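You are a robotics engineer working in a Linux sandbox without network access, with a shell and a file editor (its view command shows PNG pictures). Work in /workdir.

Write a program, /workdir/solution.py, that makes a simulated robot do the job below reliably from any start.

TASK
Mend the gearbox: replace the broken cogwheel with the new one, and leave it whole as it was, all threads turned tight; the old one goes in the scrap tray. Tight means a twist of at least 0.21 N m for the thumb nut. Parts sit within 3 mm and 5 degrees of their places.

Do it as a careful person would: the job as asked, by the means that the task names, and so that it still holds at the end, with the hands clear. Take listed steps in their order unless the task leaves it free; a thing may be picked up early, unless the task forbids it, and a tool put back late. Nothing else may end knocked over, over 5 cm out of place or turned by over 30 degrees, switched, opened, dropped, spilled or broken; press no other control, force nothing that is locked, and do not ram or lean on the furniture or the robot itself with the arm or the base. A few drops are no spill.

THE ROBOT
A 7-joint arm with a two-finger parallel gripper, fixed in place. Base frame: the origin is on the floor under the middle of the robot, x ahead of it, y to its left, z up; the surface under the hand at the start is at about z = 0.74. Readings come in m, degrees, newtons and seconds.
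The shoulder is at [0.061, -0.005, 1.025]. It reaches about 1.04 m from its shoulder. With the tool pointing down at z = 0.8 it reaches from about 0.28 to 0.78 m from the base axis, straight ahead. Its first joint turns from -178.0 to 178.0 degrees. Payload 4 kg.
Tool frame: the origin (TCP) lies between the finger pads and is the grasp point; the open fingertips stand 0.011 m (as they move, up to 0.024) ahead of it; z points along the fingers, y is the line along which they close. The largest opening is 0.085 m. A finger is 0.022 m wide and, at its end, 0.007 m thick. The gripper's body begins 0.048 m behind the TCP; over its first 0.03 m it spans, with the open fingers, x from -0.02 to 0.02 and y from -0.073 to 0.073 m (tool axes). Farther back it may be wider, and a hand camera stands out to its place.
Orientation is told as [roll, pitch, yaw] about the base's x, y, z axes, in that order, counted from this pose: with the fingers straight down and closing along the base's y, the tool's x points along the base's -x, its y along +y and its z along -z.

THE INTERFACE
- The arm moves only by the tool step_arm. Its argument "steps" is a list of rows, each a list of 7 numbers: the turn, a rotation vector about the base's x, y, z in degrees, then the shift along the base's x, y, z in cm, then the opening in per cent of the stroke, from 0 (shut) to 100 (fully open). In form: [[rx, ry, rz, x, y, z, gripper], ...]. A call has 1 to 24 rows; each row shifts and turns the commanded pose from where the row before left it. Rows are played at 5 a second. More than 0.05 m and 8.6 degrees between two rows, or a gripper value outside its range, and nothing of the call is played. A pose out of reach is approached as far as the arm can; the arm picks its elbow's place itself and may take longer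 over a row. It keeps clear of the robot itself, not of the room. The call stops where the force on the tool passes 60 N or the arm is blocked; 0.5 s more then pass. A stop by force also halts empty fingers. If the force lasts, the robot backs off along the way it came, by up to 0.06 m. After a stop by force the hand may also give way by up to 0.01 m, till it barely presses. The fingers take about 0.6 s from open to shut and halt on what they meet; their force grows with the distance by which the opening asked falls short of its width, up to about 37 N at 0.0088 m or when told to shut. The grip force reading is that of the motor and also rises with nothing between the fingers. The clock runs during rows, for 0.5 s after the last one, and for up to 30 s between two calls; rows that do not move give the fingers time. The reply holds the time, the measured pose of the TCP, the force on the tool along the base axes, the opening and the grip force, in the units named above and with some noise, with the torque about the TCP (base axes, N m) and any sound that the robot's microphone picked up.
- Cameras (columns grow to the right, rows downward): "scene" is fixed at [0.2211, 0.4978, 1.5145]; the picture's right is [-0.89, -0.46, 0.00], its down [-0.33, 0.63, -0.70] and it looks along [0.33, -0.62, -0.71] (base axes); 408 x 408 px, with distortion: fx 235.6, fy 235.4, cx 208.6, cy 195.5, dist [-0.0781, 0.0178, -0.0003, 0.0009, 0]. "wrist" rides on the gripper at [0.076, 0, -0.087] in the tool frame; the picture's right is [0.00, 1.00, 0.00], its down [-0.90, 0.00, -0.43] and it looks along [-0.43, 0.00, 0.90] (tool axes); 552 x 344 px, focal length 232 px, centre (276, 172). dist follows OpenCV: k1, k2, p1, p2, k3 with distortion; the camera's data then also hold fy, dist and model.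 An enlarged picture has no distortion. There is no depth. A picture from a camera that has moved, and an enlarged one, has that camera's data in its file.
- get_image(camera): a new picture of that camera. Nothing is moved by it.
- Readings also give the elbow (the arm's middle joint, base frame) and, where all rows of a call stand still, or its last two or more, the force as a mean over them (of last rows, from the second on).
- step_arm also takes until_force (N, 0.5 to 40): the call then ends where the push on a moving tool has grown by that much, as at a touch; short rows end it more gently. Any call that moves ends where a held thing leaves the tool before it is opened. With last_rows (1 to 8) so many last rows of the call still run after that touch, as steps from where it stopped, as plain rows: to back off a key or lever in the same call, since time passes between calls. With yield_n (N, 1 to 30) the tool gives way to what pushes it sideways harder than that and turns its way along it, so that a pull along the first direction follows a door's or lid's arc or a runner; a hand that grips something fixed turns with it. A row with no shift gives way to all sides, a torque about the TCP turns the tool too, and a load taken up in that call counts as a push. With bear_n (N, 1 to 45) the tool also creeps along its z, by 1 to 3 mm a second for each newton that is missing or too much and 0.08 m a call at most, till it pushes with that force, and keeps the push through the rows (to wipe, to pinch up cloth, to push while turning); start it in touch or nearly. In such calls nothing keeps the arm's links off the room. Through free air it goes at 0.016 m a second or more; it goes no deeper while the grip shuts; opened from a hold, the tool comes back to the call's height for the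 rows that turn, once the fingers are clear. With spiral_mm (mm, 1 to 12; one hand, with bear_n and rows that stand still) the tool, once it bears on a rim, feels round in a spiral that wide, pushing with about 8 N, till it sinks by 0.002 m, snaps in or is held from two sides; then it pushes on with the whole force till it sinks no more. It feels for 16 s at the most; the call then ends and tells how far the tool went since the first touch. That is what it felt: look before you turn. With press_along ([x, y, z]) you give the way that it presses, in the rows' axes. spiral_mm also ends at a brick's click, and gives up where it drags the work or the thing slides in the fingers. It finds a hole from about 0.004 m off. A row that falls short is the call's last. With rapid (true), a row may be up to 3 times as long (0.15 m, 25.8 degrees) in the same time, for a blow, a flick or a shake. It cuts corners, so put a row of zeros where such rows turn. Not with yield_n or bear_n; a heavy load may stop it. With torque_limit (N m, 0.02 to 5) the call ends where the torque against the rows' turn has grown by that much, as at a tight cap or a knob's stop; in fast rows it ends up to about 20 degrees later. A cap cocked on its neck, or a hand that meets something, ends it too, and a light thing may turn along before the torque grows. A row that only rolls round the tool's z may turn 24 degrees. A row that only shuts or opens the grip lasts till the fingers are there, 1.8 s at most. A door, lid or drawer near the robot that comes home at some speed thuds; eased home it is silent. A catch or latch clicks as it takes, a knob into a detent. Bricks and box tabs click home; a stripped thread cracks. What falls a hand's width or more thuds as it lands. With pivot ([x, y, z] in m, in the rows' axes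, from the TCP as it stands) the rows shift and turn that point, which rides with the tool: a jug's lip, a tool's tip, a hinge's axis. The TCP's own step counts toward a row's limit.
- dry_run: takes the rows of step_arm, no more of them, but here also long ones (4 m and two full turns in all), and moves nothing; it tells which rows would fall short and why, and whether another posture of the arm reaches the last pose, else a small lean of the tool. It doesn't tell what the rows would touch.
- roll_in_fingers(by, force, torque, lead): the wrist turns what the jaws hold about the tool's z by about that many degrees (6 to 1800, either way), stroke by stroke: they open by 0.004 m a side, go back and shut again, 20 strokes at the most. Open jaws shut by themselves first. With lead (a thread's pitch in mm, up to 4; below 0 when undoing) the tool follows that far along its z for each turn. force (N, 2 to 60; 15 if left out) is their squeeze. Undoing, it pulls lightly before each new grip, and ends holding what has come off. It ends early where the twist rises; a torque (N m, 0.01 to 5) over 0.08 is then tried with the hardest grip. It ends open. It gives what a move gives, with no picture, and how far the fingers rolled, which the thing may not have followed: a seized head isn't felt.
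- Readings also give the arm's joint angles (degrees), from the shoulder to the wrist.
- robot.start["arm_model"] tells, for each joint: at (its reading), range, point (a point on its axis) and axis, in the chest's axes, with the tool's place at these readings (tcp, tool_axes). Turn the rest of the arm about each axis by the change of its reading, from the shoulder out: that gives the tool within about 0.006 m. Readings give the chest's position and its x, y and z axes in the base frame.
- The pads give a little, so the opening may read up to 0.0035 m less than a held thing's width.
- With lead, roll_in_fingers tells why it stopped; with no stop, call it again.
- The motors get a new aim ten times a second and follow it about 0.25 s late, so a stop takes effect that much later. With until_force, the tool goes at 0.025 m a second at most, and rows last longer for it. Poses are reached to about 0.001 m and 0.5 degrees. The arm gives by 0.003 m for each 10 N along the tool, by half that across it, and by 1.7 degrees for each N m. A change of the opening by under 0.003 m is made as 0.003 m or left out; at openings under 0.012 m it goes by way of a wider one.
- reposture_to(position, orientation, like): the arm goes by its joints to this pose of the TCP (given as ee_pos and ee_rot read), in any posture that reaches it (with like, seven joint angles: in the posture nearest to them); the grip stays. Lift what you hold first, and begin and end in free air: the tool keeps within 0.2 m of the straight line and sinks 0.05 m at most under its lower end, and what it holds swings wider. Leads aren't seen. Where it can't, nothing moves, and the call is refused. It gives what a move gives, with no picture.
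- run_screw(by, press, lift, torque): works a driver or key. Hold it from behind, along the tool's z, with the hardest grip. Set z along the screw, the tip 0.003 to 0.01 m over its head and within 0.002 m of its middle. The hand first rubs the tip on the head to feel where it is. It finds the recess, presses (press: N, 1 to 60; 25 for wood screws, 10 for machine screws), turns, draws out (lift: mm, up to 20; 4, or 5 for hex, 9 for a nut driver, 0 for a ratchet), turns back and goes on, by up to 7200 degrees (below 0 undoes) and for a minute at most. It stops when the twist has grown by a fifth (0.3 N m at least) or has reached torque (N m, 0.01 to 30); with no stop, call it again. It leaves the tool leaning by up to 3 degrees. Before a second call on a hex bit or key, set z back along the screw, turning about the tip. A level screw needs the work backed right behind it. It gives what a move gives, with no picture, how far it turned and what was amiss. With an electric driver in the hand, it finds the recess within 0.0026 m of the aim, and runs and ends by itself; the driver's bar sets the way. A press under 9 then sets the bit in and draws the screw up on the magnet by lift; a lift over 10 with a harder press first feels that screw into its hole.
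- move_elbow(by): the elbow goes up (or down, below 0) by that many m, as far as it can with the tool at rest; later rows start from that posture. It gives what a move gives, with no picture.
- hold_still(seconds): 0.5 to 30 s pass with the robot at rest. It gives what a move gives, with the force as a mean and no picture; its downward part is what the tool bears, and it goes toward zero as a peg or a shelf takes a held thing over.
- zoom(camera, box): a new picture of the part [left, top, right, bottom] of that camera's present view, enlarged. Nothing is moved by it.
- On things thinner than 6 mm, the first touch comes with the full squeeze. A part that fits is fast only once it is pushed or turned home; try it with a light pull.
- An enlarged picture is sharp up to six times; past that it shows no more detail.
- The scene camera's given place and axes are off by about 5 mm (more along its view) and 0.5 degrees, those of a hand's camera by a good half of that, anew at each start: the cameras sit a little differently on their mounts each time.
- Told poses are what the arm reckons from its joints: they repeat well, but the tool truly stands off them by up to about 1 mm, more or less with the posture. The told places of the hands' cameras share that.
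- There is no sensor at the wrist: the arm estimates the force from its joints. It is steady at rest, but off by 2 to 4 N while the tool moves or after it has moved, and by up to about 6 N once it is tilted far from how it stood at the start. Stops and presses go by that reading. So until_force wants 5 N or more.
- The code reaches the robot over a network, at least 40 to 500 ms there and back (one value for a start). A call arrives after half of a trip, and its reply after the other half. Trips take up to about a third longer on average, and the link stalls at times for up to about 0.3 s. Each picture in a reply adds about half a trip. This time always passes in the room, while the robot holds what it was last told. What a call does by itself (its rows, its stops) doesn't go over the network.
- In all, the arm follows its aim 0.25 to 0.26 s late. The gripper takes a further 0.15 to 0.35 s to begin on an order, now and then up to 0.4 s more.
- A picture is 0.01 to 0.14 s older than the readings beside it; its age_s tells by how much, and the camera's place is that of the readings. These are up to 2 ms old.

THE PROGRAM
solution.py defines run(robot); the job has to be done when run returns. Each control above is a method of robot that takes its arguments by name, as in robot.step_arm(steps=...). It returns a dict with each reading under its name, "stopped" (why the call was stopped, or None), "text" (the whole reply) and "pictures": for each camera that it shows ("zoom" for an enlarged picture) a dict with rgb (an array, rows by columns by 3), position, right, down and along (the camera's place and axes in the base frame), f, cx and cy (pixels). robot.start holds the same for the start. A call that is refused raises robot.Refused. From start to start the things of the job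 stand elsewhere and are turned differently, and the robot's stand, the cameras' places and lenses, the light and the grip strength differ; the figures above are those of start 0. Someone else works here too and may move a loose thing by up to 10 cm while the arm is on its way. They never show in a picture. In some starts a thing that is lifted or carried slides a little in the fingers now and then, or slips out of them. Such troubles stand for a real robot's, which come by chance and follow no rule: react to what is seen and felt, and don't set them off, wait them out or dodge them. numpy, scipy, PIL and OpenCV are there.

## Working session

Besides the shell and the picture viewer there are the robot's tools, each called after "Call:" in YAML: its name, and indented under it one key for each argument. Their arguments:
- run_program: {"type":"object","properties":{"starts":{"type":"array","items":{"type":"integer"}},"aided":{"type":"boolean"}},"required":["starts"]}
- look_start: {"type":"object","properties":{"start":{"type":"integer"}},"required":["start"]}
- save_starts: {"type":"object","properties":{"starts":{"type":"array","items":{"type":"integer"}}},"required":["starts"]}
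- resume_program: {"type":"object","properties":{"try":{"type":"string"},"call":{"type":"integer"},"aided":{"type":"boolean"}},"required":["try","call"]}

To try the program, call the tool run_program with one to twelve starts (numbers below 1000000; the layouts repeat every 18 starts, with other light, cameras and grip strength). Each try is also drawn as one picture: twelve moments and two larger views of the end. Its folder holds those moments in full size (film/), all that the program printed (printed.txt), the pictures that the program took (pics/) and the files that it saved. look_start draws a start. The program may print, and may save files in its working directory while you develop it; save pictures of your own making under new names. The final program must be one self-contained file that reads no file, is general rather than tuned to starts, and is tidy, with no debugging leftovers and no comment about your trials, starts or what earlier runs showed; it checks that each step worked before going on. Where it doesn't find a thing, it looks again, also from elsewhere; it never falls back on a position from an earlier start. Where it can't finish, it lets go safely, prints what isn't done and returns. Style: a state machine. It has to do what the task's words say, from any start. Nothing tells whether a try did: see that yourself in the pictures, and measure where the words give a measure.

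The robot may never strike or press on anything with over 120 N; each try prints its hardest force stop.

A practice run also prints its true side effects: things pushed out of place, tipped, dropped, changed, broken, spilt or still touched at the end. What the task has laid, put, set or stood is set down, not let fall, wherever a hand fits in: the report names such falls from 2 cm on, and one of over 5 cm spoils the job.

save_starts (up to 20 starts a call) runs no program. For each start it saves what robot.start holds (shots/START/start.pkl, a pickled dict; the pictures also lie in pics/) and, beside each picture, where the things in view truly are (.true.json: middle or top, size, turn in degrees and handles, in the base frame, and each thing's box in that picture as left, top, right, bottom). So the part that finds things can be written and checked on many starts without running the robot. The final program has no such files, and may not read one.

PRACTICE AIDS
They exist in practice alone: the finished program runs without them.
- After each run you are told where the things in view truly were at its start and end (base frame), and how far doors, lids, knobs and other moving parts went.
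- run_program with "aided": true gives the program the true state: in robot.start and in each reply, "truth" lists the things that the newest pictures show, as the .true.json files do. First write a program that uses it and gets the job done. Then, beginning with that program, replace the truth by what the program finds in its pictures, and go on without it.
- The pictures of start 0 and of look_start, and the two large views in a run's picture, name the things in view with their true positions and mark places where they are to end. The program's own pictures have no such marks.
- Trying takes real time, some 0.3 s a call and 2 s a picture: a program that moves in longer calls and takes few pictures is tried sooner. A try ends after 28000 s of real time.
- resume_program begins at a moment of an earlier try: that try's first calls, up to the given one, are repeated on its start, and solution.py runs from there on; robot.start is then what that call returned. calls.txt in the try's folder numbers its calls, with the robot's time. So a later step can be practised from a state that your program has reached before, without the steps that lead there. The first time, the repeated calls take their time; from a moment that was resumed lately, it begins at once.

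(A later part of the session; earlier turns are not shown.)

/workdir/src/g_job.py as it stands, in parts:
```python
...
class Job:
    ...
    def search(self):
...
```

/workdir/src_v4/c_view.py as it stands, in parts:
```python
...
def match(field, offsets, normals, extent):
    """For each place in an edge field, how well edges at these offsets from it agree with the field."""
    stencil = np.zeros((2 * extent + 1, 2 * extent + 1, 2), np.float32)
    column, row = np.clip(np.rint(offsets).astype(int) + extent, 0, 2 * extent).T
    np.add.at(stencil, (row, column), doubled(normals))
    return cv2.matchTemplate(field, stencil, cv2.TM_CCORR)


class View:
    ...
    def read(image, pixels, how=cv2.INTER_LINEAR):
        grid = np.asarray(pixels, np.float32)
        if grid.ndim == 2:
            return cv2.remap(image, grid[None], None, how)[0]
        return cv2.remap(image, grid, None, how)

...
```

View /workdir/v/a.png

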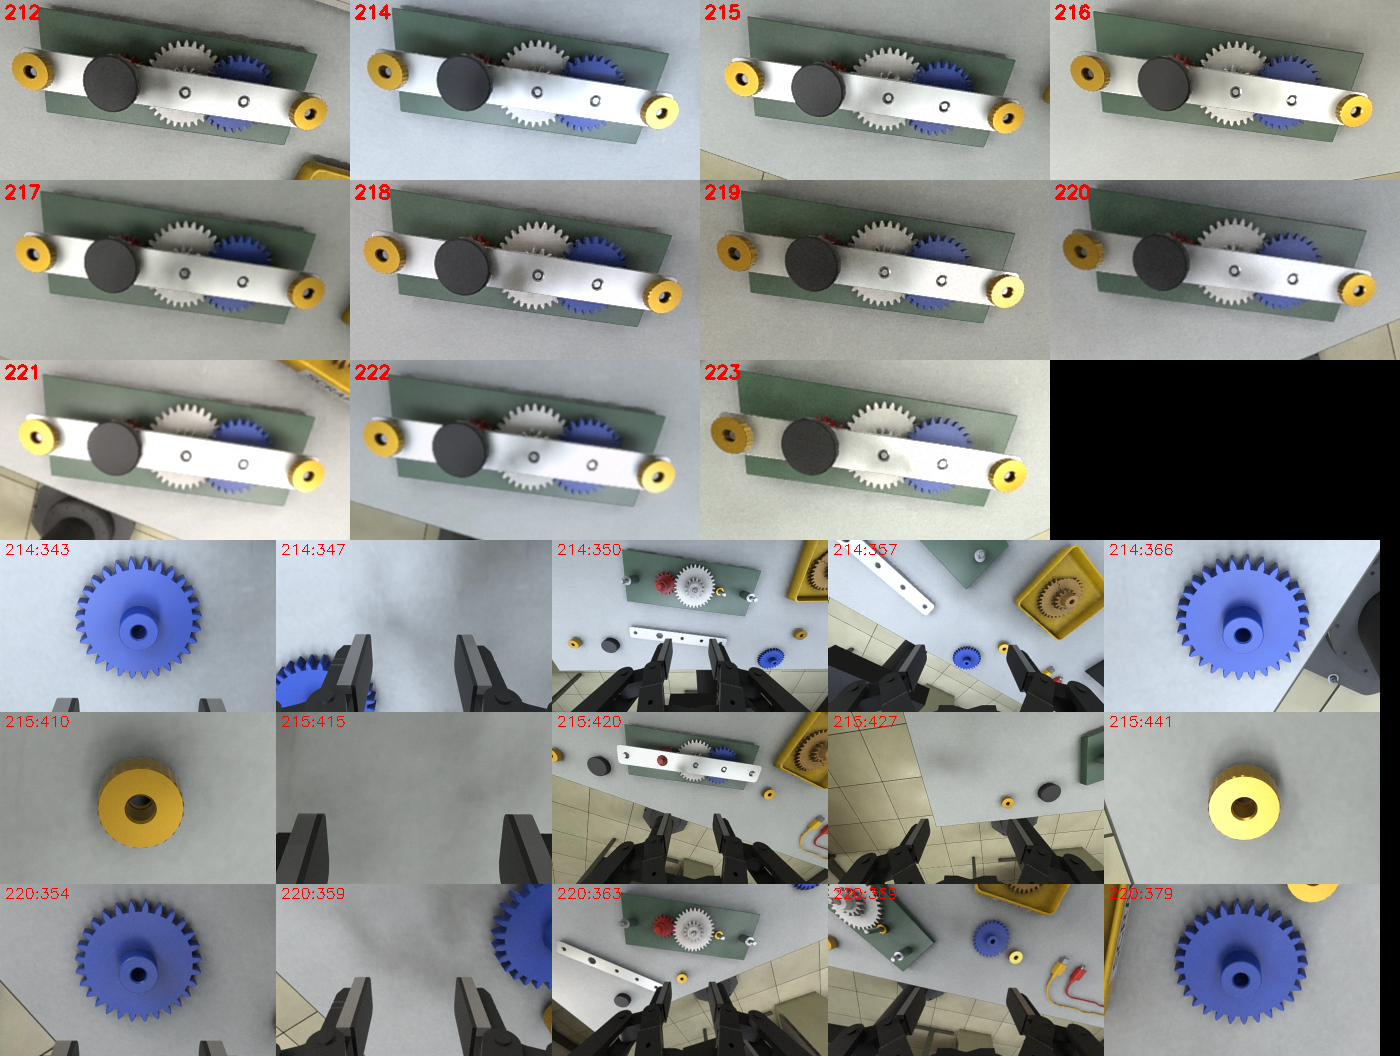

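Call:
run_program:
  starts: [213,300,301,302,303,304,305,306,307,308,309,310]
  aided: true

```text
start 213: the program ran to its end; ended at 948 s after 544 calls; force stops 0; side effects: none; picture: runs/037_start213/film.png
truly, at the start (base frame, m): gearbox base middle [0.613, -0.006, 0.777], turned -18.0 degrees; pinion gear middle [0.563, 0.01, 0.789], turned -18.0 degrees; cogwheel middle [0.524, 0.307, 0.758], turned 124.0 degrees; output gear middle [0.671, -0.025, 0.782], turned -18.0 degrees; bearing bar middle [0.613, -0.006, 0.801], turned -18.0 degrees; thumb nut middle [0.503, 0.029, 0.813], turned -18.0 degrees; thumb nut middle [0.722, -0.042, 0.813], turned -18.0 degrees; hand wheel middle [0.563, 0.01, 0.818], turned -18.0 degrees; broken cogwheel middle [0.621, -0.009, 0.777], turned -18.0 degrees; scrap tray top [0.708, -0.27, 0.744], turned -90.0 degrees
truly, at the end (base frame, m): gearbox base middle [0.612, -0.007, 0.777], turned -18.0 degrees; pinion gear middle [0.563, 0.008, 0.789], turned -17.0 degrees; cogwheel middle [0.621, -0.01, 0.777], turned 128.0 degrees; output gear middle [0.671, -0.026, 0.782], turned -14.0 degrees; bearing bar middle [0.613, -0.007, 0.801], turned -17.0 degrees; thumb nut middle [0.503, 0.028, 0.813], turned 178.0 degrees; thumb nut middle [0.722, -0.042, 0.813], turned 76.0 degrees; hand wheel middle [0.563, 0.008, 0.818], turned -18.0 degrees; broken cogwheel middle [0.708, -0.269, 0.762], turned -23.0 degrees; scrap tray top [0.708, -0.27, 0.744], turned -90.0 degrees; scrap tray middle [0.708, -0.27, 0.755], turned -90.0 degrees; leaflet middle [0.939, -0.029, 0.873], turned -90.0 degrees
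A thumb nut is turned tight, to 0.3 N m.
A thumb nut is turned tight, to 0.3 N m.
The gearbox is mended.

start 300: the program ran to its end; ended at 1251 s after 603 calls; force stops 0; side effects: none; picture: runs/037_start300/film.png
truly, at the start (base frame, m): gearbox base middle [0.564, 0.073, 0.777], turned -151.0 degrees; pinion gear middle [0.609, 0.099, 0.789], turned -151.0 degrees; cogwheel middle [0.642, 0.422, 0.758], turned 5.0 degrees; output gear middle [0.511, 0.043, 0.782], turned -151.0 degrees; bearing bar middle [0.564, 0.073, 0.801], turned -151.0 degrees; thumb nut middle [0.664, 0.13, 0.813], turned -151.0 degrees; thumb nut middle [0.464, 0.017, 0.813], turned -151.0 degrees; hand wheel middle [0.609, 0.099, 0.818], turned -151.0 degrees; broken cogwheel middle [0.557, 0.069, 0.777], turned -151.0 degrees; scrap tray top [0.658, -0.17, 0.744], turned -90.0 degrees; scrap tray middle [0.658, -0.17, 0.755], turned -90.0 degrees; yellow plug middle [0.515, -0.33, 0.747], turned -90.0 degrees
truly, at the end (base frame, m): gearbox base middle [0.564, 0.073, 0.777], turned -151.0 degrees; pinion gear middle [0.609, 0.099, 0.789], turned -152.0 degrees; cogwheel middle [0.557, 0.069, 0.777], turned 7.0 degrees; output gear middle [0.511, 0.043, 0.782], turned -151.0 degrees; bearing bar middle [0.564, 0.073, 0.801], turned -151.0 degrees; thumb nut middle [0.664, 0.13, 0.813], turned -57.0 degrees; thumb nut middle [0.464, 0.017, 0.813], turned -67.0 degrees; hand wheel middle [0.609, 0.099, 0.818], turned -151.0 degrees; broken cogwheel middle [0.659, -0.17, 0.762], turned 164.0 degrees; scrap tray top [0.658, -0.17, 0.744], turned -90.0 degrees; scrap tray middle [0.658, -0.17, 0.755], turned -90.0 degrees; leaflet middle [0.849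, 0.119, 0.873], turned -91.0 degrees; yellow plug middle [0.515, -0.33, 0.747], turned -90.0 degrees
The broken cogwheel has slipped out of the fingers.
Looking for the broken cogwheel.
The thumb nut has slipped out of the fingers.
Looking for the thumb nut.
A thumb nut is turned tight, to 0.3 N m.
A thumb nut is turned tight, to 0.3 N m.
The gearbox is mended.

start 301: the program ran to its end; ended at 1113 s after 611 calls; force stops 0; side effects: none; picture: runs/037_start301/film.png
truly, at the start (base frame, m): gearbox base middle [0.551, 0.127, 0.777], turned -51.0 degrees; pinion gear middle [0.518, 0.168, 0.789], turned -51.0 degrees; cogwheel middle [0.582, 0.391, 0.758], turned 99.0 degrees; output gear middle [0.59, 0.08, 0.782], turned -51.0 degrees; bearing bar middle [0.551, 0.127, 0.801], turned -51.0 degrees; thumb nut middle [0.478, 0.217, 0.813], turned -51.0 degrees; thumb nut middle [0.624, 0.038, 0.813], turned -51.0 degrees; hand wheel middle [0.518, 0.168, 0.818], turned -51.0 degrees; broken cogwheel middle [0.556, 0.121, 0.777], turned -51.0 degrees; scrap tray top [0.658, -0.22, 0.744], turned -90.0 degrees
truly, at the end (base frame, m): gearbox base middle [0.551, 0.127, 0.777], turned -50.0 degrees; pinion gear middle [0.517, 0.167, 0.789], turned -50.0 degrees; cogwheel middle [0.556, 0.12, 0.777], turned 107.0 degrees; output gear middle [0.589, 0.08, 0.782], turned -51.0 degrees; bearing bar middle [0.55, 0.126, 0.801], turned -50.0 degrees; thumb nut middle [0.477, 0.215, 0.813], turned -54.0 degrees; thumb nut middle [0.624, 0.038, 0.813], turned -134.0 degrees; hand wheel middle [0.517, 0.167, 0.818], turned -50.0 degrees; broken cogwheel middle [0.659, -0.221, 0.762], turned -20.0 degrees; scrap tray top [0.658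, -0.22, 0.744], turned -90.0 degrees; scrap tray middle [0.658, -0.22, 0.755], turned -90.0 degrees; leaflet middle [0.914, -0.008, 0.873], turned -81.0 degrees
The broken cogwheel has slipped out of the fingers.
Looking for the broken cogwheel.
The grip on the bearing bar was no good.
Looking for the bearing bar.
A thumb nut is turned tight, to 0.3 N m.
A thumb nut is turned tight, to 0.3 N m.
The gearbox is mended.

start 302: the program ran to its end; ended at 969 s after 556 calls; force stops 0; side effects: none; picture: runs/037_start302/film.png
truly, at the start (base frame, m): gearbox base middle [0.721, 0.099, 0.777], turned -82.0 degrees; pinion gear middle [0.714, 0.151, 0.789], turned -82.0 degrees; cogwheel middle [0.521, 0.327, 0.758], turned -36.0 degrees; output gear middle [0.73, 0.038, 0.782], turned -82.0 degrees; bearing bar middle [0.721, 0.099, 0.801], turned -82.0 degrees; thumb nut middle [0.704, 0.213, 0.813], turned -82.0 degrees; thumb nut middle [0.738, -0.015, 0.813], turned -82.0 degrees; hand wheel middle [0.714, 0.151, 0.818], turned -82.0 degrees; broken cogwheel middle [0.722, 0.091, 0.777], turned -82.0 degrees; scrap tray top [0.611, -0.151, 0.744], turned -179.0 degrees; yellow plug middle [0.565, -0.43, 0.747], turned -90.0 degrees; scrap tray middle [0.611, -0.151, 0.755], turned -179.0 degrees; red plug middle [0.564, -0.48, 0.747], turned -90.0 degrees
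truly, at the end (base frame, m): gearbox base middle [0.72, 0.099, 0.777], turned -82.0 degrees; pinion gear middle [0.713, 0.151, 0.789], turned -82.0 degrees; cogwheel middle [0.722, 0.091, 0.777], turned -37.0 degrees; output gear middle [0.729, 0.039, 0.782], turned -78.0 degrees; bearing bar middle [0.721, 0.1, 0.801], turned -82.0 degrees; thumb nut middle [0.704, 0.213, 0.813], turned -62.0 degrees; thumb nut middle [0.737, -0.015, 0.813], turned -115.0 degrees; hand wheel middle [0.713, 0.151, 0.818], turned -82.0 degrees; broken cogwheel middle [0.613, -0.149, 0.762], turned -16.0 degrees; scrap tray top [0.611, -0.151, 0.744], turned -179.0 degrees; scrap tray middle [0.611, -0.151, 0.755], turned -179.0 degrees; leaflet middle [0.928, 0.029, 0.873], turned -88.0 degrees
A thumb nut is turned tight, to 0.3 N m.
A thumb nut is turned tight, to 0.3 N m.
The gearbox is mended.

start 303: the program ran to its end; ended at 1119 s after 623 calls; force stops 0; side effects: none; picture: runs/037_start303/film.png
truly, at the start (base frame, m): gearbox base middle [0.613, -0.006, 0.777], turned -18.0 degrees; pinion gear middle [0.563, 0.01, 0.789], turned -18.0 degrees; cogwheel middle [0.524, 0.307, 0.758], turned 124.0 degrees; output gear middle [0.671, -0.025, 0.782], turned -18.0 degrees; bearing bar middle [0.613, -0.006, 0.801], turned -18.0 degrees; thumb nut middle [0.503, 0.029, 0.813], turned -18.0 degrees; thumb nut middle [0.722, -0.042, 0.813], turned -18.0 degrees; hand wheel middle [0.563, 0.01, 0.818], turned -18.0 degrees; broken cogwheel middle [0.621, -0.009, 0.777], turned -18.0 degrees; scrap tray top [0.708, -0.27, 0.744], turned -90.0 degrees; yellow plug middle [0.565, -0.43, 0.747], turned -90.0 degrees
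truly, at the end (base frame, m): gearbox base middle [0.614, -0.007, 0.777], turned -18.0 degrees; pinion gear middle [0.565, 0.009, 0.789], turned -18.0 degrees; cogwheel middle [0.622, -0.01, 0.777], turned 128.0 degrees; output gear middle [0.672, -0.026, 0.782], turned -14.0 degrees; bearing bar middle [0.615, -0.007, 0.801], turned -18.0 degrees; thumb nut middle [0.505, 0.029, 0.813], turned 179.0 degrees; thumb nut middle [0.724, -0.042, 0.813], turned 148.0 degrees; hand wheel middle [0.565, 0.009, 0.818], turned -18.0 degrees; broken cogwheel middle [0.709, -0.269, 0.762], turned -23.0 degrees; scrap tray top [0.708, -0.27, 0.744], turned -90.0 degrees; scrap tray middle [0.708, -0.27, 0.755], turned -90.0 degrees; leaflet middle [0.939, -0.029, 0.873], turned -90.0 degrees
The bearing bar has slipped out of the fingers.
Looking for the bearing bar.
A thumb nut is turned tight, to 0.3 N m.
A thumb nut is turned tight, to 0.3 N m.
The gearbox is mended.

start 304: the program ran to its end; ended at 1170 s after 693 calls; force stops 0; side effects: none; picture: runs/037_start304/film.png
truly, at the start (base frame, m): gearbox base middle [0.628, 0.121, 0.777], turned -98.0 degrees; pinion gear middle [0.635, 0.173, 0.789], turned -98.0 degrees; cogwheel middle [0.593, 0.391, 0.758], turned 139.0 degrees; output gear middle [0.619, 0.061, 0.782], turned -98.0 degrees; bearing bar middle [0.628, 0.121, 0.801], turned -98.0 degrees; thumb nut middle [0.644, 0.235, 0.813], turned -98.0 degrees; thumb nut middle [0.611, 0.007, 0.813], turned -98.0 degrees; hand wheel middle [0.635, 0.173, 0.818], turned -98.0 degrees; broken cogwheel middle [0.627, 0.113, 0.777], turned -98.0 degrees; scrap tray top [0.658, -0.17, 0.744], turned -90.0 degrees
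truly, at the end (base frame, m): gearbox base middle [0.628, 0.121, 0.777], turned -98.0 degrees; pinion gear middle [0.636, 0.173, 0.789], turned -101.0 degrees; cogwheel middle [0.627, 0.113, 0.777], turned 150.0 degrees; output gear middle [0.62, 0.061, 0.782], turned -95.0 degrees; bearing bar middle [0.628, 0.121, 0.801], turned -98.0 degrees; thumb nut middle [0.645, 0.235, 0.813], turned -165.0 degrees; thumb nut middle [0.612, 0.007, 0.813], turned -120.0 degrees; hand wheel middle [0.636, 0.173, 0.818], turned -98.0 degrees; broken cogwheel middle [0.659, -0.169, 0.762], turned 164.0 degrees; scrap tray top [0.658, -0.17, 0.744], turned -90.0 degrees; scrap tray middle [0.658, -0.17, 0.755], turned -90.0 degrees; leaflet middle [0.843, 0.124, 0.873], turned -91.0 degrees
The thumb nut has slipped out of the fingers.
Looking for the thumb nut.
The thumb nut has slipped out of the fingers.
Looking for the thumb nut.
Looking for the thumb nut.
A thumb nut is turned tight, to 0.3 N m.
A thumb nut is turned tight, to 0.3 N m.
The gearbox is mended.

start 305: the program ran to its end; ended at 1299 s after 609 calls; force stops 0; side effects: none; picture: runs/037_start305/film.png
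truly, at the start (base frame, m): gearbox base middle [0.684, 0.027, 0.777], turned -75.0 degrees; pinion gear middle [0.67, 0.078, 0.789], turned -75.0 degrees; cogwheel middle [0.652, 0.314, 0.758], turned 14.0 degrees; output gear middle [0.699, -0.032, 0.782], turned -75.0 degrees; bearing bar middle [0.684, 0.027, 0.801], turned -75.0 degrees; thumb nut middle [0.654, 0.139, 0.813], turned -75.0 degrees; thumb nut middle [0.713, -0.084, 0.813], turned -75.0 degrees; hand wheel middle [0.67, 0.078, 0.818], turned -75.0 degrees; broken cogwheel middle [0.686, 0.019, 0.777], turned -75.0 degrees; scrap tray top [0.808, -0.22, 0.744], turned -90.0 degrees; yellow plug middle [0.665, -0.38, 0.747], turned -90.0 degrees
truly, at the end (base frame, m): gearbox base middle [0.684, 0.027, 0.777], turned -75.0 degrees; pinion gear middle [0.671, 0.077, 0.789], turned -71.0 degrees; cogwheel middle [0.686, 0.019, 0.777], turned 13.0 degrees; output gear middle [0.699, -0.032, 0.782], turned -56.0 degrees; bearing bar middle [0.684, 0.027, 0.801], turned -75.0 degrees; thumb nut middle [0.655, 0.138, 0.813], turned -68.0 degrees; thumb nut middle [0.713, -0.084, 0.813], turned -123.0 degrees; hand wheel middle [0.671, 0.077, 0.818], turned -75.0 degrees; broken cogwheel middle [0.807, -0.218, 0.762], turned -16.0 degrees; scrap tray top [0.808, -0.22, 0.744], turned -90.0 degrees
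Looking for the thumb nut.
A thumb nut is turned tight, to 0.3 N m.
A thumb nut is turned tight, to 0.3 N m.
The gearbox is mended.

start 306: the program ran to its end; ended at 966 s after 556 calls; force stops 0; side effects: none; picture: runs/037_start306/film.png
truly, at the start (base frame, m): gearbox base middle [0.534, 0.017, 0.777], turned -110.0 degrees; pinion gear middle [0.552, 0.065, 0.789], turned -110.0 degrees; cogwheel middle [0.624, 0.259, 0.758], turned 69.0 degrees; output gear middle [0.513, -0.041, 0.782], turned -110.0 degrees; bearing bar middle [0.534, 0.017, 0.801], turned -110.0 degrees; thumb nut middle [0.574, 0.125, 0.813], turned -110.0 degrees; thumb nut middle [0.495, -0.092, 0.813], turned -110.0 degrees; hand wheel middle [0.552, 0.065, 0.818], turned -110.0 degrees; broken cogwheel middle [0.532, 0.009, 0.777], turned -110.0 degrees; scrap tray top [0.658, -0.22, 0.744], turned -90.0 degrees; yellow plug middle [0.516, -0.38, 0.747], turned -90.0 degrees; red plug middle [0.514, -0.43, 0.747], turned -90.0 degrees
truly, at the end (base frame, m): gearbox base middle [0.534, 0.016, 0.777], turned -110.0 degrees; pinion gear middle [0.552, 0.065, 0.789], turned -108.0 degrees; cogwheel middle [0.532, 0.008, 0.777], turned 69.0 degrees; output gear middle [0.513, -0.041, 0.782], turned -110.0 degrees; bearing bar middle [0.534, 0.017, 0.801], turned -110.0 degrees; thumb nut middle [0.574, 0.124, 0.813], turned -35.0 degrees; thumb nut middle [0.495, -0.092, 0.813], turned -115.0 degrees; hand wheel middle [0.552, 0.065, 0.818], turned -110.0 degrees; broken cogwheel middle [0.659, -0.22, 0.762], turned 159.0 degrees; scrap tray top [0.658, -0.22, 0.744], turned -90.0 degrees; scrap tray middle [0.658, -0.22, 0.755], turned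 -90.0 degrees; leaflet middle [0.872, 0.037, 0.873], turned -82.0 degrees
Looking for the output gear.
A thumb nut is turned tight, to 0.3 N m.
A thumb nut is turned tight, to 0.3 N m.
The gearbox is mended.

start 307: the program ran to its end; ended at 1158 s after 570 calls; force stops 0; side effects: none; picture: runs/037_start307/film.png
truly, at the start (base frame, m): gearbox base middle [0.628, 0.011, 0.777], turned -75.0 degrees; pinion gear middle [0.614, 0.061, 0.789], turned -75.0 degrees; cogwheel middle [0.538, 0.36, 0.758], turned 121.0 degrees; output gear middle [0.644, -0.048, 0.782], turned -75.0 degrees; bearing bar middle [0.628, 0.011, 0.801], turned -75.0 degrees; thumb nut middle [0.597, 0.122, 0.813], turned -75.0 degrees; thumb nut middle [0.659, -0.1, 0.813], turned -75.0 degrees; hand wheel middle [0.614, 0.061, 0.818], turned -75.0 degrees; broken cogwheel middle [0.63, 0.003, 0.777], turned -75.0 degrees; scrap tray top [0.708, -0.27, 0.744], turned -90.0 degrees; yellow plug middle [0.565, -0.43, 0.747], turned -90.0 degrees; red plug middle [0.564, -0.48, 0.747], turned -90.0 degrees; scrap tray middle [0.708, -0.27, 0.755], turned -90.0 degrees
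truly, at the end (base frame, m): gearbox base middle [0.628, 0.011, 0.777], turned -75.0 degrees; pinion gear middle [0.614, 0.061, 0.789], turned -75.0 degrees; cogwheel middle [0.631, 0.003, 0.777], turned 129.0 degrees; output gear middle [0.645, -0.048, 0.782], turned -75.0 degrees; bearing bar middle [0.628, 0.011, 0.801], turned -75.0 degrees; thumb nut middle [0.598, 0.122, 0.813], turned -69.0 degrees; thumb nut middle [0.659, -0.1, 0.813], turned 12.0 degrees; hand wheel middle [0.614, 0.061, 0.818], turned -74.0 degrees; broken cogwheel middle [0.71, -0.27, 0.762], turned -23.0 degrees; scrap tray top [0.708, -0.27, 0.744], turned -90.0 degrees; scrap tray middle [0.708, -0.27, 0.755], turned -90.0 degrees
The bearing bar has slipped out of the fingers.
Looking for the bearing bar.
A thumb nut is turned tight, to 0.3 N m.
A thumb nut is turned tight, to 0.3 N m.
The gearbox is mended.

start 308: the program ran to its end; ended at 955 s after 551 calls; force stops 0; side effects: none; picture: runs/037_start308/film.png
truly, at the start (base frame, m): gearbox base middle [0.678, -0.037, 0.777], turned -85.0 degrees; pinion gear middle [0.674, 0.014, 0.789], turned -85.0 degrees; cogwheel middle [0.59, 0.225, 0.758], turned 108.0 degrees; output gear middle [0.684, -0.098, 0.782], turned -85.0 degrees; bearing bar middle [0.678, -0.037, 0.801], turned -85.0 degrees; thumb nut middle [0.668, 0.077, 0.813], turned -85.0 degrees; thumb nut middle [0.688, -0.152, 0.813], turned -85.0 degrees; hand wheel middle [0.674, 0.014, 0.818], turned -85.0 degrees; broken cogwheel middle [0.679, -0.046, 0.777], turned -85.0 degrees; scrap tray top [0.758, -0.32, 0.744], turned -90.0 degrees; yellow plug middle [0.616, -0.48, 0.747], turned -90.0 degrees; red plug middle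 [0.614, -0.53, 0.747], turned -90.0 degrees
truly, at the end (base frame, m): gearbox base middle [0.678, -0.037, 0.777], turned -85.0 degrees; pinion gear middle [0.674, 0.015, 0.789], turned -89.0 degrees; cogwheel middle [0.679, -0.046, 0.777], turned 108.0 degrees; output gear middle [0.684, -0.098, 0.782], turned -65.0 degrees; bearing bar middle [0.678, -0.038, 0.801], turned -85.0 degrees; thumb nut middle [0.668, 0.077, 0.813], turned -69.0 degrees; thumb nut middle [0.688, -0.152, 0.813], turned -152.0 degrees; hand wheel middle [0.674, 0.015, 0.818], turned -85.0 degrees; broken cogwheel middle [0.758, -0.32, 0.762], turned -25.0 degrees; scrap tray top [0.758, -0.32, 0.744], turned -90.0 degrees
A thumb nut is turned tight, to 0.3 N m.
A thumb nut is turned tight, to 0.3 N m.
The gearbox is mended.

start 309: the program ran to its end; ended at 1267 s after 635 calls; force stops 0; side effects: none; picture: runs/037_start309/film.png
truly, at the start (base frame, m): gearbox base middle [0.704, 0.166, 0.777], turned -107.0 degrees; pinion gear middle [0.72, 0.216, 0.789], turned -107.0 degrees; cogwheel middle [0.531, 0.411, 0.758], turned 87.0 degrees; output gear middle [0.686, 0.108, 0.782], turned -107.0 degrees; bearing bar middle [0.704, 0.166, 0.801], turned -107.0 degrees; thumb nut middle [0.738, 0.276, 0.813], turned -107.0 degrees; thumb nut middle [0.67, 0.056, 0.813], turned -107.0 degrees; hand wheel middle [0.72, 0.216, 0.818], turned -107.0 degrees; broken cogwheel middle [0.702, 0.158, 0.777], turned -107.0 degrees; scrap tray top [0.708, -0.17, 0.744], turned -90.0 degrees; scrap tray middle [0.708, -0.17, 0.755], turned -90.0 degrees
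truly, at the end (base frame, m): gearbox base middle [0.704, 0.166, 0.777], turned -107.0 degrees; pinion gear middle [0.719, 0.216, 0.789], turned -105.0 degrees; cogwheel middle [0.701, 0.159, 0.777], turned 93.0 degrees; output gear middle [0.686, 0.108, 0.782], turned -104.0 degrees; bearing bar middle [0.703, 0.167, 0.801], turned -107.0 degrees; thumb nut middle [0.738, 0.276, 0.813], turned -24.0 degrees; thumb nut middle [0.67, 0.057, 0.813], turned 28.0 degrees; hand wheel middle [0.719, 0.216, 0.818], turned -107.0 degrees; broken cogwheel middle [0.709, -0.17, 0.762], turned 165.0 degrees; scrap tray top [0.708, -0.17, 0.744], turned -90.0 degrees; scrap tray middle [0.708, -0.17, 0.755], turned -90.0 degrees; yellow plug middle [0.566, -0.33, 0.747], turned -90.0 degrees
The thumb nut has slipped out of the fingers.
Looking for the thumb nut.
Looking for the thumb nut.
A thumb nut is turned tight, to 0.3 N m.
A thumb nut is turned tight, to 0.3 N m.
The gearbox is mended.

start 310: the program ran to its end; ended at 1127 s after 576 calls; force stops 0; side effects: none; picture: runs/037_start310/film.png
truly, at the start (base frame, m): gearbox base middle [0.631, -0.059, 0.777], turned -125.0 degrees; pinion gear middle [0.661, -0.016, 0.789], turned -125.0 degrees; cogwheel middle [0.614, 0.322, 0.758], turned -2.0 degrees; output gear middle [0.596, -0.109, 0.782], turned -125.0 degrees; bearing bar middle [0.631, -0.059, 0.801], turned -125.0 degrees; thumb nut middle [0.697, 0.036, 0.813], turned -125.0 degrees; thumb nut middle [0.566, -0.153, 0.813], turned -125.0 degrees; hand wheel middle [0.661, -0.016, 0.818], turned -125.0 degrees; broken cogwheel middle [0.626, -0.066, 0.777], turned -125.0 degrees; scrap tray top [0.758, -0.32, 0.744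], turned -90.0 degrees
truly, at the end (base frame, m): gearbox base middle [0.631, -0.059, 0.777], turned -125.0 degrees; pinion gear middle [0.66, -0.016, 0.789], turned -124.0 degrees; cogwheel middle [0.626, -0.066, 0.777], turned -2.0 degrees; output gear middle [0.596, -0.109, 0.782], turned -121.0 degrees; bearing bar middle [0.63, -0.059, 0.801], turned -125.0 degrees; thumb nut middle [0.696, 0.036, 0.813], turned -55.0 degrees; thumb nut middle [0.565, -0.153, 0.813], turned -97.0 degrees; hand wheel middle [0.66, -0.016, 0.818], turned -124.0 degrees; broken cogwheel middle [0.758, -0.32, 0.762], turned 153.0 degrees; scrap tray top [0.758, -0.32, 0.744], turned -90.0 degrees
A thumb nut is turned tight, to 0.3 N m.
A thumb nut is turned tight, to 0.3 N m.
The gearbox is mended.
```

```bash
cd /workdir && cat > odd.py <<'E'
import sys,re
for r in sys.argv[1:]:
    L=open(r+'/log.txt').read().split('\n'); ev=[]; st=''; holds=0; fmax=0
    for l in L:
        if l.startswith('=='):
            m=re.match(r'== (\w+) (.*?) ([\d.]+) call (\d+)',l); st=m.group(1); part=m.group(2).split()[-1]; n=m.group(4); holds=0
            if st in('miss','drag','tip','regrip','give_up','recover'): ev.append(f'{st}:{part}#{n}')
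        if ' hold ' in l and st=='insert':
            holds+=1
            if holds>1: ev.append(f'retry{holds}:{part}')
        if 'hold False' in l: ev.append('HOLDFALSE')
        if 'MOVED' in l: ev.append('mv%.1f'%max(abs(float(x)) for x in re.findall(r'-?\d+\.\d+',l)[:4]))
        if 'choose None' in l: ev.append('nochoice')
        if 'out of reach' in l: ev.append('reach:'+st)
        m=re.search(r' F \[(.*?)\]',l)
        if m and st not in('press',):
            f=sum(float(x)**2 for x in m.group(1).split(','))**.5
            if f>fmax: fmax=f; fs=st
    g=[l for l in L if 'gearbox [' in l]
    print(r[-3:],g and re.search(r' (0\.\d+) mount (\[.*?\])',g[0]).group(1),'F%.0f:%s'%(fmax,fs),' '.join(ev))
E
python3 odd.py runs/037_*; grep -n -B22 -A6 "== miss" runs/037_start301/log.txt | cut -c1-210
```

```text
213 0.74 F13:screw mv1.0
300 0.77 F15:unscrew recover:cogwheel#254 recover:nut#395
301 0.79 F12:grasp recover:cogwheel#252 miss:bar#376 mv1.5
302 0.83 F9:unscrew mv1.2
303 0.82 F13:unscrew recover:bar#344 mv1.2
304 0.8 F12:unscrew recover:nut#178 recover:nut#404 regrip:nut#438 regrip:nut#480 mv1.4
305 0.84 F11:unscrew retry2:cogwheel retry2:gear
306 0.8 F12:unscrew 
307 0.84 F12:unscrew recover:bar#339
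308 0.86 F10:unscrew 
309 0.85 F11:unscrew recover:nut#175
310 0.8 F11:screw 
466-    #362 2 621.5 [0.5909, 0.0789, 0.8502] e [0.2, -0.4, 0.2] [0.1, -0.1, 129.0] F [2.0, 0.0, 2.0] w 0.0373 0.1 j [-2.0, 83.0, -60.0] 
467-    #363 1 622.4 [0.5902, 0.0787, 0.872] e [-0.5, -0.6, 0.0] [0.1, -0.2, 129.0] F [2.0, 1.0, 1.0] w 0.0373 0.0 j [-2.0, 82.0, -60.0] 
468-    #364 2 623.5 [0.5892, 0.0782, 0.8717] e [-0.6, -0.9, -0.3] [0.1, 0.2, 129.0] F [1.0, 2.0, 1.0] w 0.0373 0.1 j [-2.0, 82.0, -61.0] 
469-    #365 2 624.5 [0.5905, 0.0796, 0.8716] e [0.7, 0.5, -0.4] [0.1, 0.3, 129.0] F [1.0, 1.0, 1.0] w 0.0373 0.0 j [-2.0, 82.0, -61.0] 
470-    #366 zoom [([0.59, 0.08, 0.782], -51.0, 0)]
471-      locate ([0.5898, 0.0788, 0.77], 'd', [0.0, -0.3, 0.0], 'yaw', np.float64(-44.6), 'slope', 0, 's', 0.84)
472-== approach bearing bar 624.5 call 366
473-      choose yaw-87 tilt0 cam+0.0 sw0 room5
474-    #367 5 626.7 [0.6964, 0.182, 0.8717] e [0.6, 0.5, -0.3] [-0.1, 0.1, 109.1] F [1.0, 1.0, 2.0] w 0.052 0.2 j [4.0, 45.0, -85.0] 
475-    #368 get_image [([0.696, 0.182, 0.745], -71.0, 0)]
476-      locate ([0.6961, 0.182, 0.74], 'd', [0.2, 0.5, 0.0], 'yaw', np.float64(-71.2), 'slope', 0, 's', 0.78)
477-== grasp bearing bar 626.7 call 368
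478-      choose yaw-87 tilt0 cam+0.0 sw0 room5
479-    #369 1 628.0 [0.6965, 0.1829, 0.8719] e [0.4, 0.9, -0.1] [-0.1, 0.1, 109.1] F [2.0, 1.0, 2.0] w 0.052 0.1 j [4.0, 46.0, -85.0] 
480-    #370 9 631.9 [0.6961, 0.1819, 0.79] e [0.0, -0.1, -0.3] [-0.1, 0.1, 109.1] F [2.0, 2.0, 1.0] w 0.052 0.1 j [4.0, 51.0, -85.0] 
481-    #371 2 633.0 [0.6963, 0.1821, 0.7906] e [0.2, 0.1, 0.3] [-0.1, 0.1, 109.1] F [2.0, 2.0, 1.0] w 0.052 0.1 j [4.0, 51.0, -85.0] 
482-    #372 get_image [([0.696, 0.182, 0.745], -71.0, 0)]
483-      locate ([0.6962, 0.1811, 0.74], 'd', [0.1, -0.9, 0.0], 'yaw', np.float64(-71.2), 'slope', 0, 's', 0.84)
484-    #373 2 634.4 [0.6963, 0.1821, 0.7904] e [0.1, 1.0, 0.1] [-0.1, 0.1, 109.1] F [2.0, 2.0, 1.0] w 0.052 0.1 j [4.0, 51.0, -85.0] 
485-    #374 2 635.5 [0.6965, 0.1808, 0.7903] e [0.3, -0.3, 0.0] [-0.1, 0.1, 108.6] F [2.0, 2.0, 2.0] w 0.052 0.1 j [4.0, 51.0, -85.0] 
486-    #375 6 637.4 [0.6985, 0.1815, 0.7698] e [2.3, 0.4, 4.5] [-0.8, 0.1, 108.6] F [2.0, 1.0, 6.0] w 0.0529 2.0 j [4.0, 52.0, -85.0] 
487-    #376 1 638.8 [0.6986, 0.1821, 0.7738] e [2.4, 1.0, 8.5] [-0.6, 0.1, 108.7] F [0.0, 0.0, 12.0] w 0.0 28.3 j [4.0, 52.0, -85.0] 
488:== miss bearing bar 638.8 call 376
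489-    #377 1 640.5 [0.6984, 0.1818, 0.7734] e [2.2, 0.7, 8.1] [-0.6, 0.1, 108.7] F [1.0, -0.0, 2.0] w 0.0524 0.1 j [4.0, 52.0, -85.0] 
490-    #378 1 641.4 [0.6964, 0.1803, 0.7892] e [0.2, -0.8, -1.1] [0.0, 0.0, 108.7] F [2.0, 0.0, 0.0] w 0.0524 0.1 j [4.0, 51.0, -85.0] 
491-== search bearing bar 641.4 call 378
492-    #379 4 642.8 [0.696, 0.18, 0.93] e [-0.2, -1.1, 0.0] [-0.1, 0.0, 108.7] F [1.0, 1.0, 1.0] w 0.0524 0.0 j [5.0, 39.0, -85.0] 
493-    #380 16 646.7 [0.5207, 0.0937, 0.9294] e [-0.3, 0.2, -0.6] [0.1, -0.2, -133.5] F [1.0, 1.0, 1.0] w 0.0524 0.1 j [-25.0, 91.0, 22.0] 
494-    #381 get_image [([0.708, 0.259, 0.745], -81.0, 0)]
```

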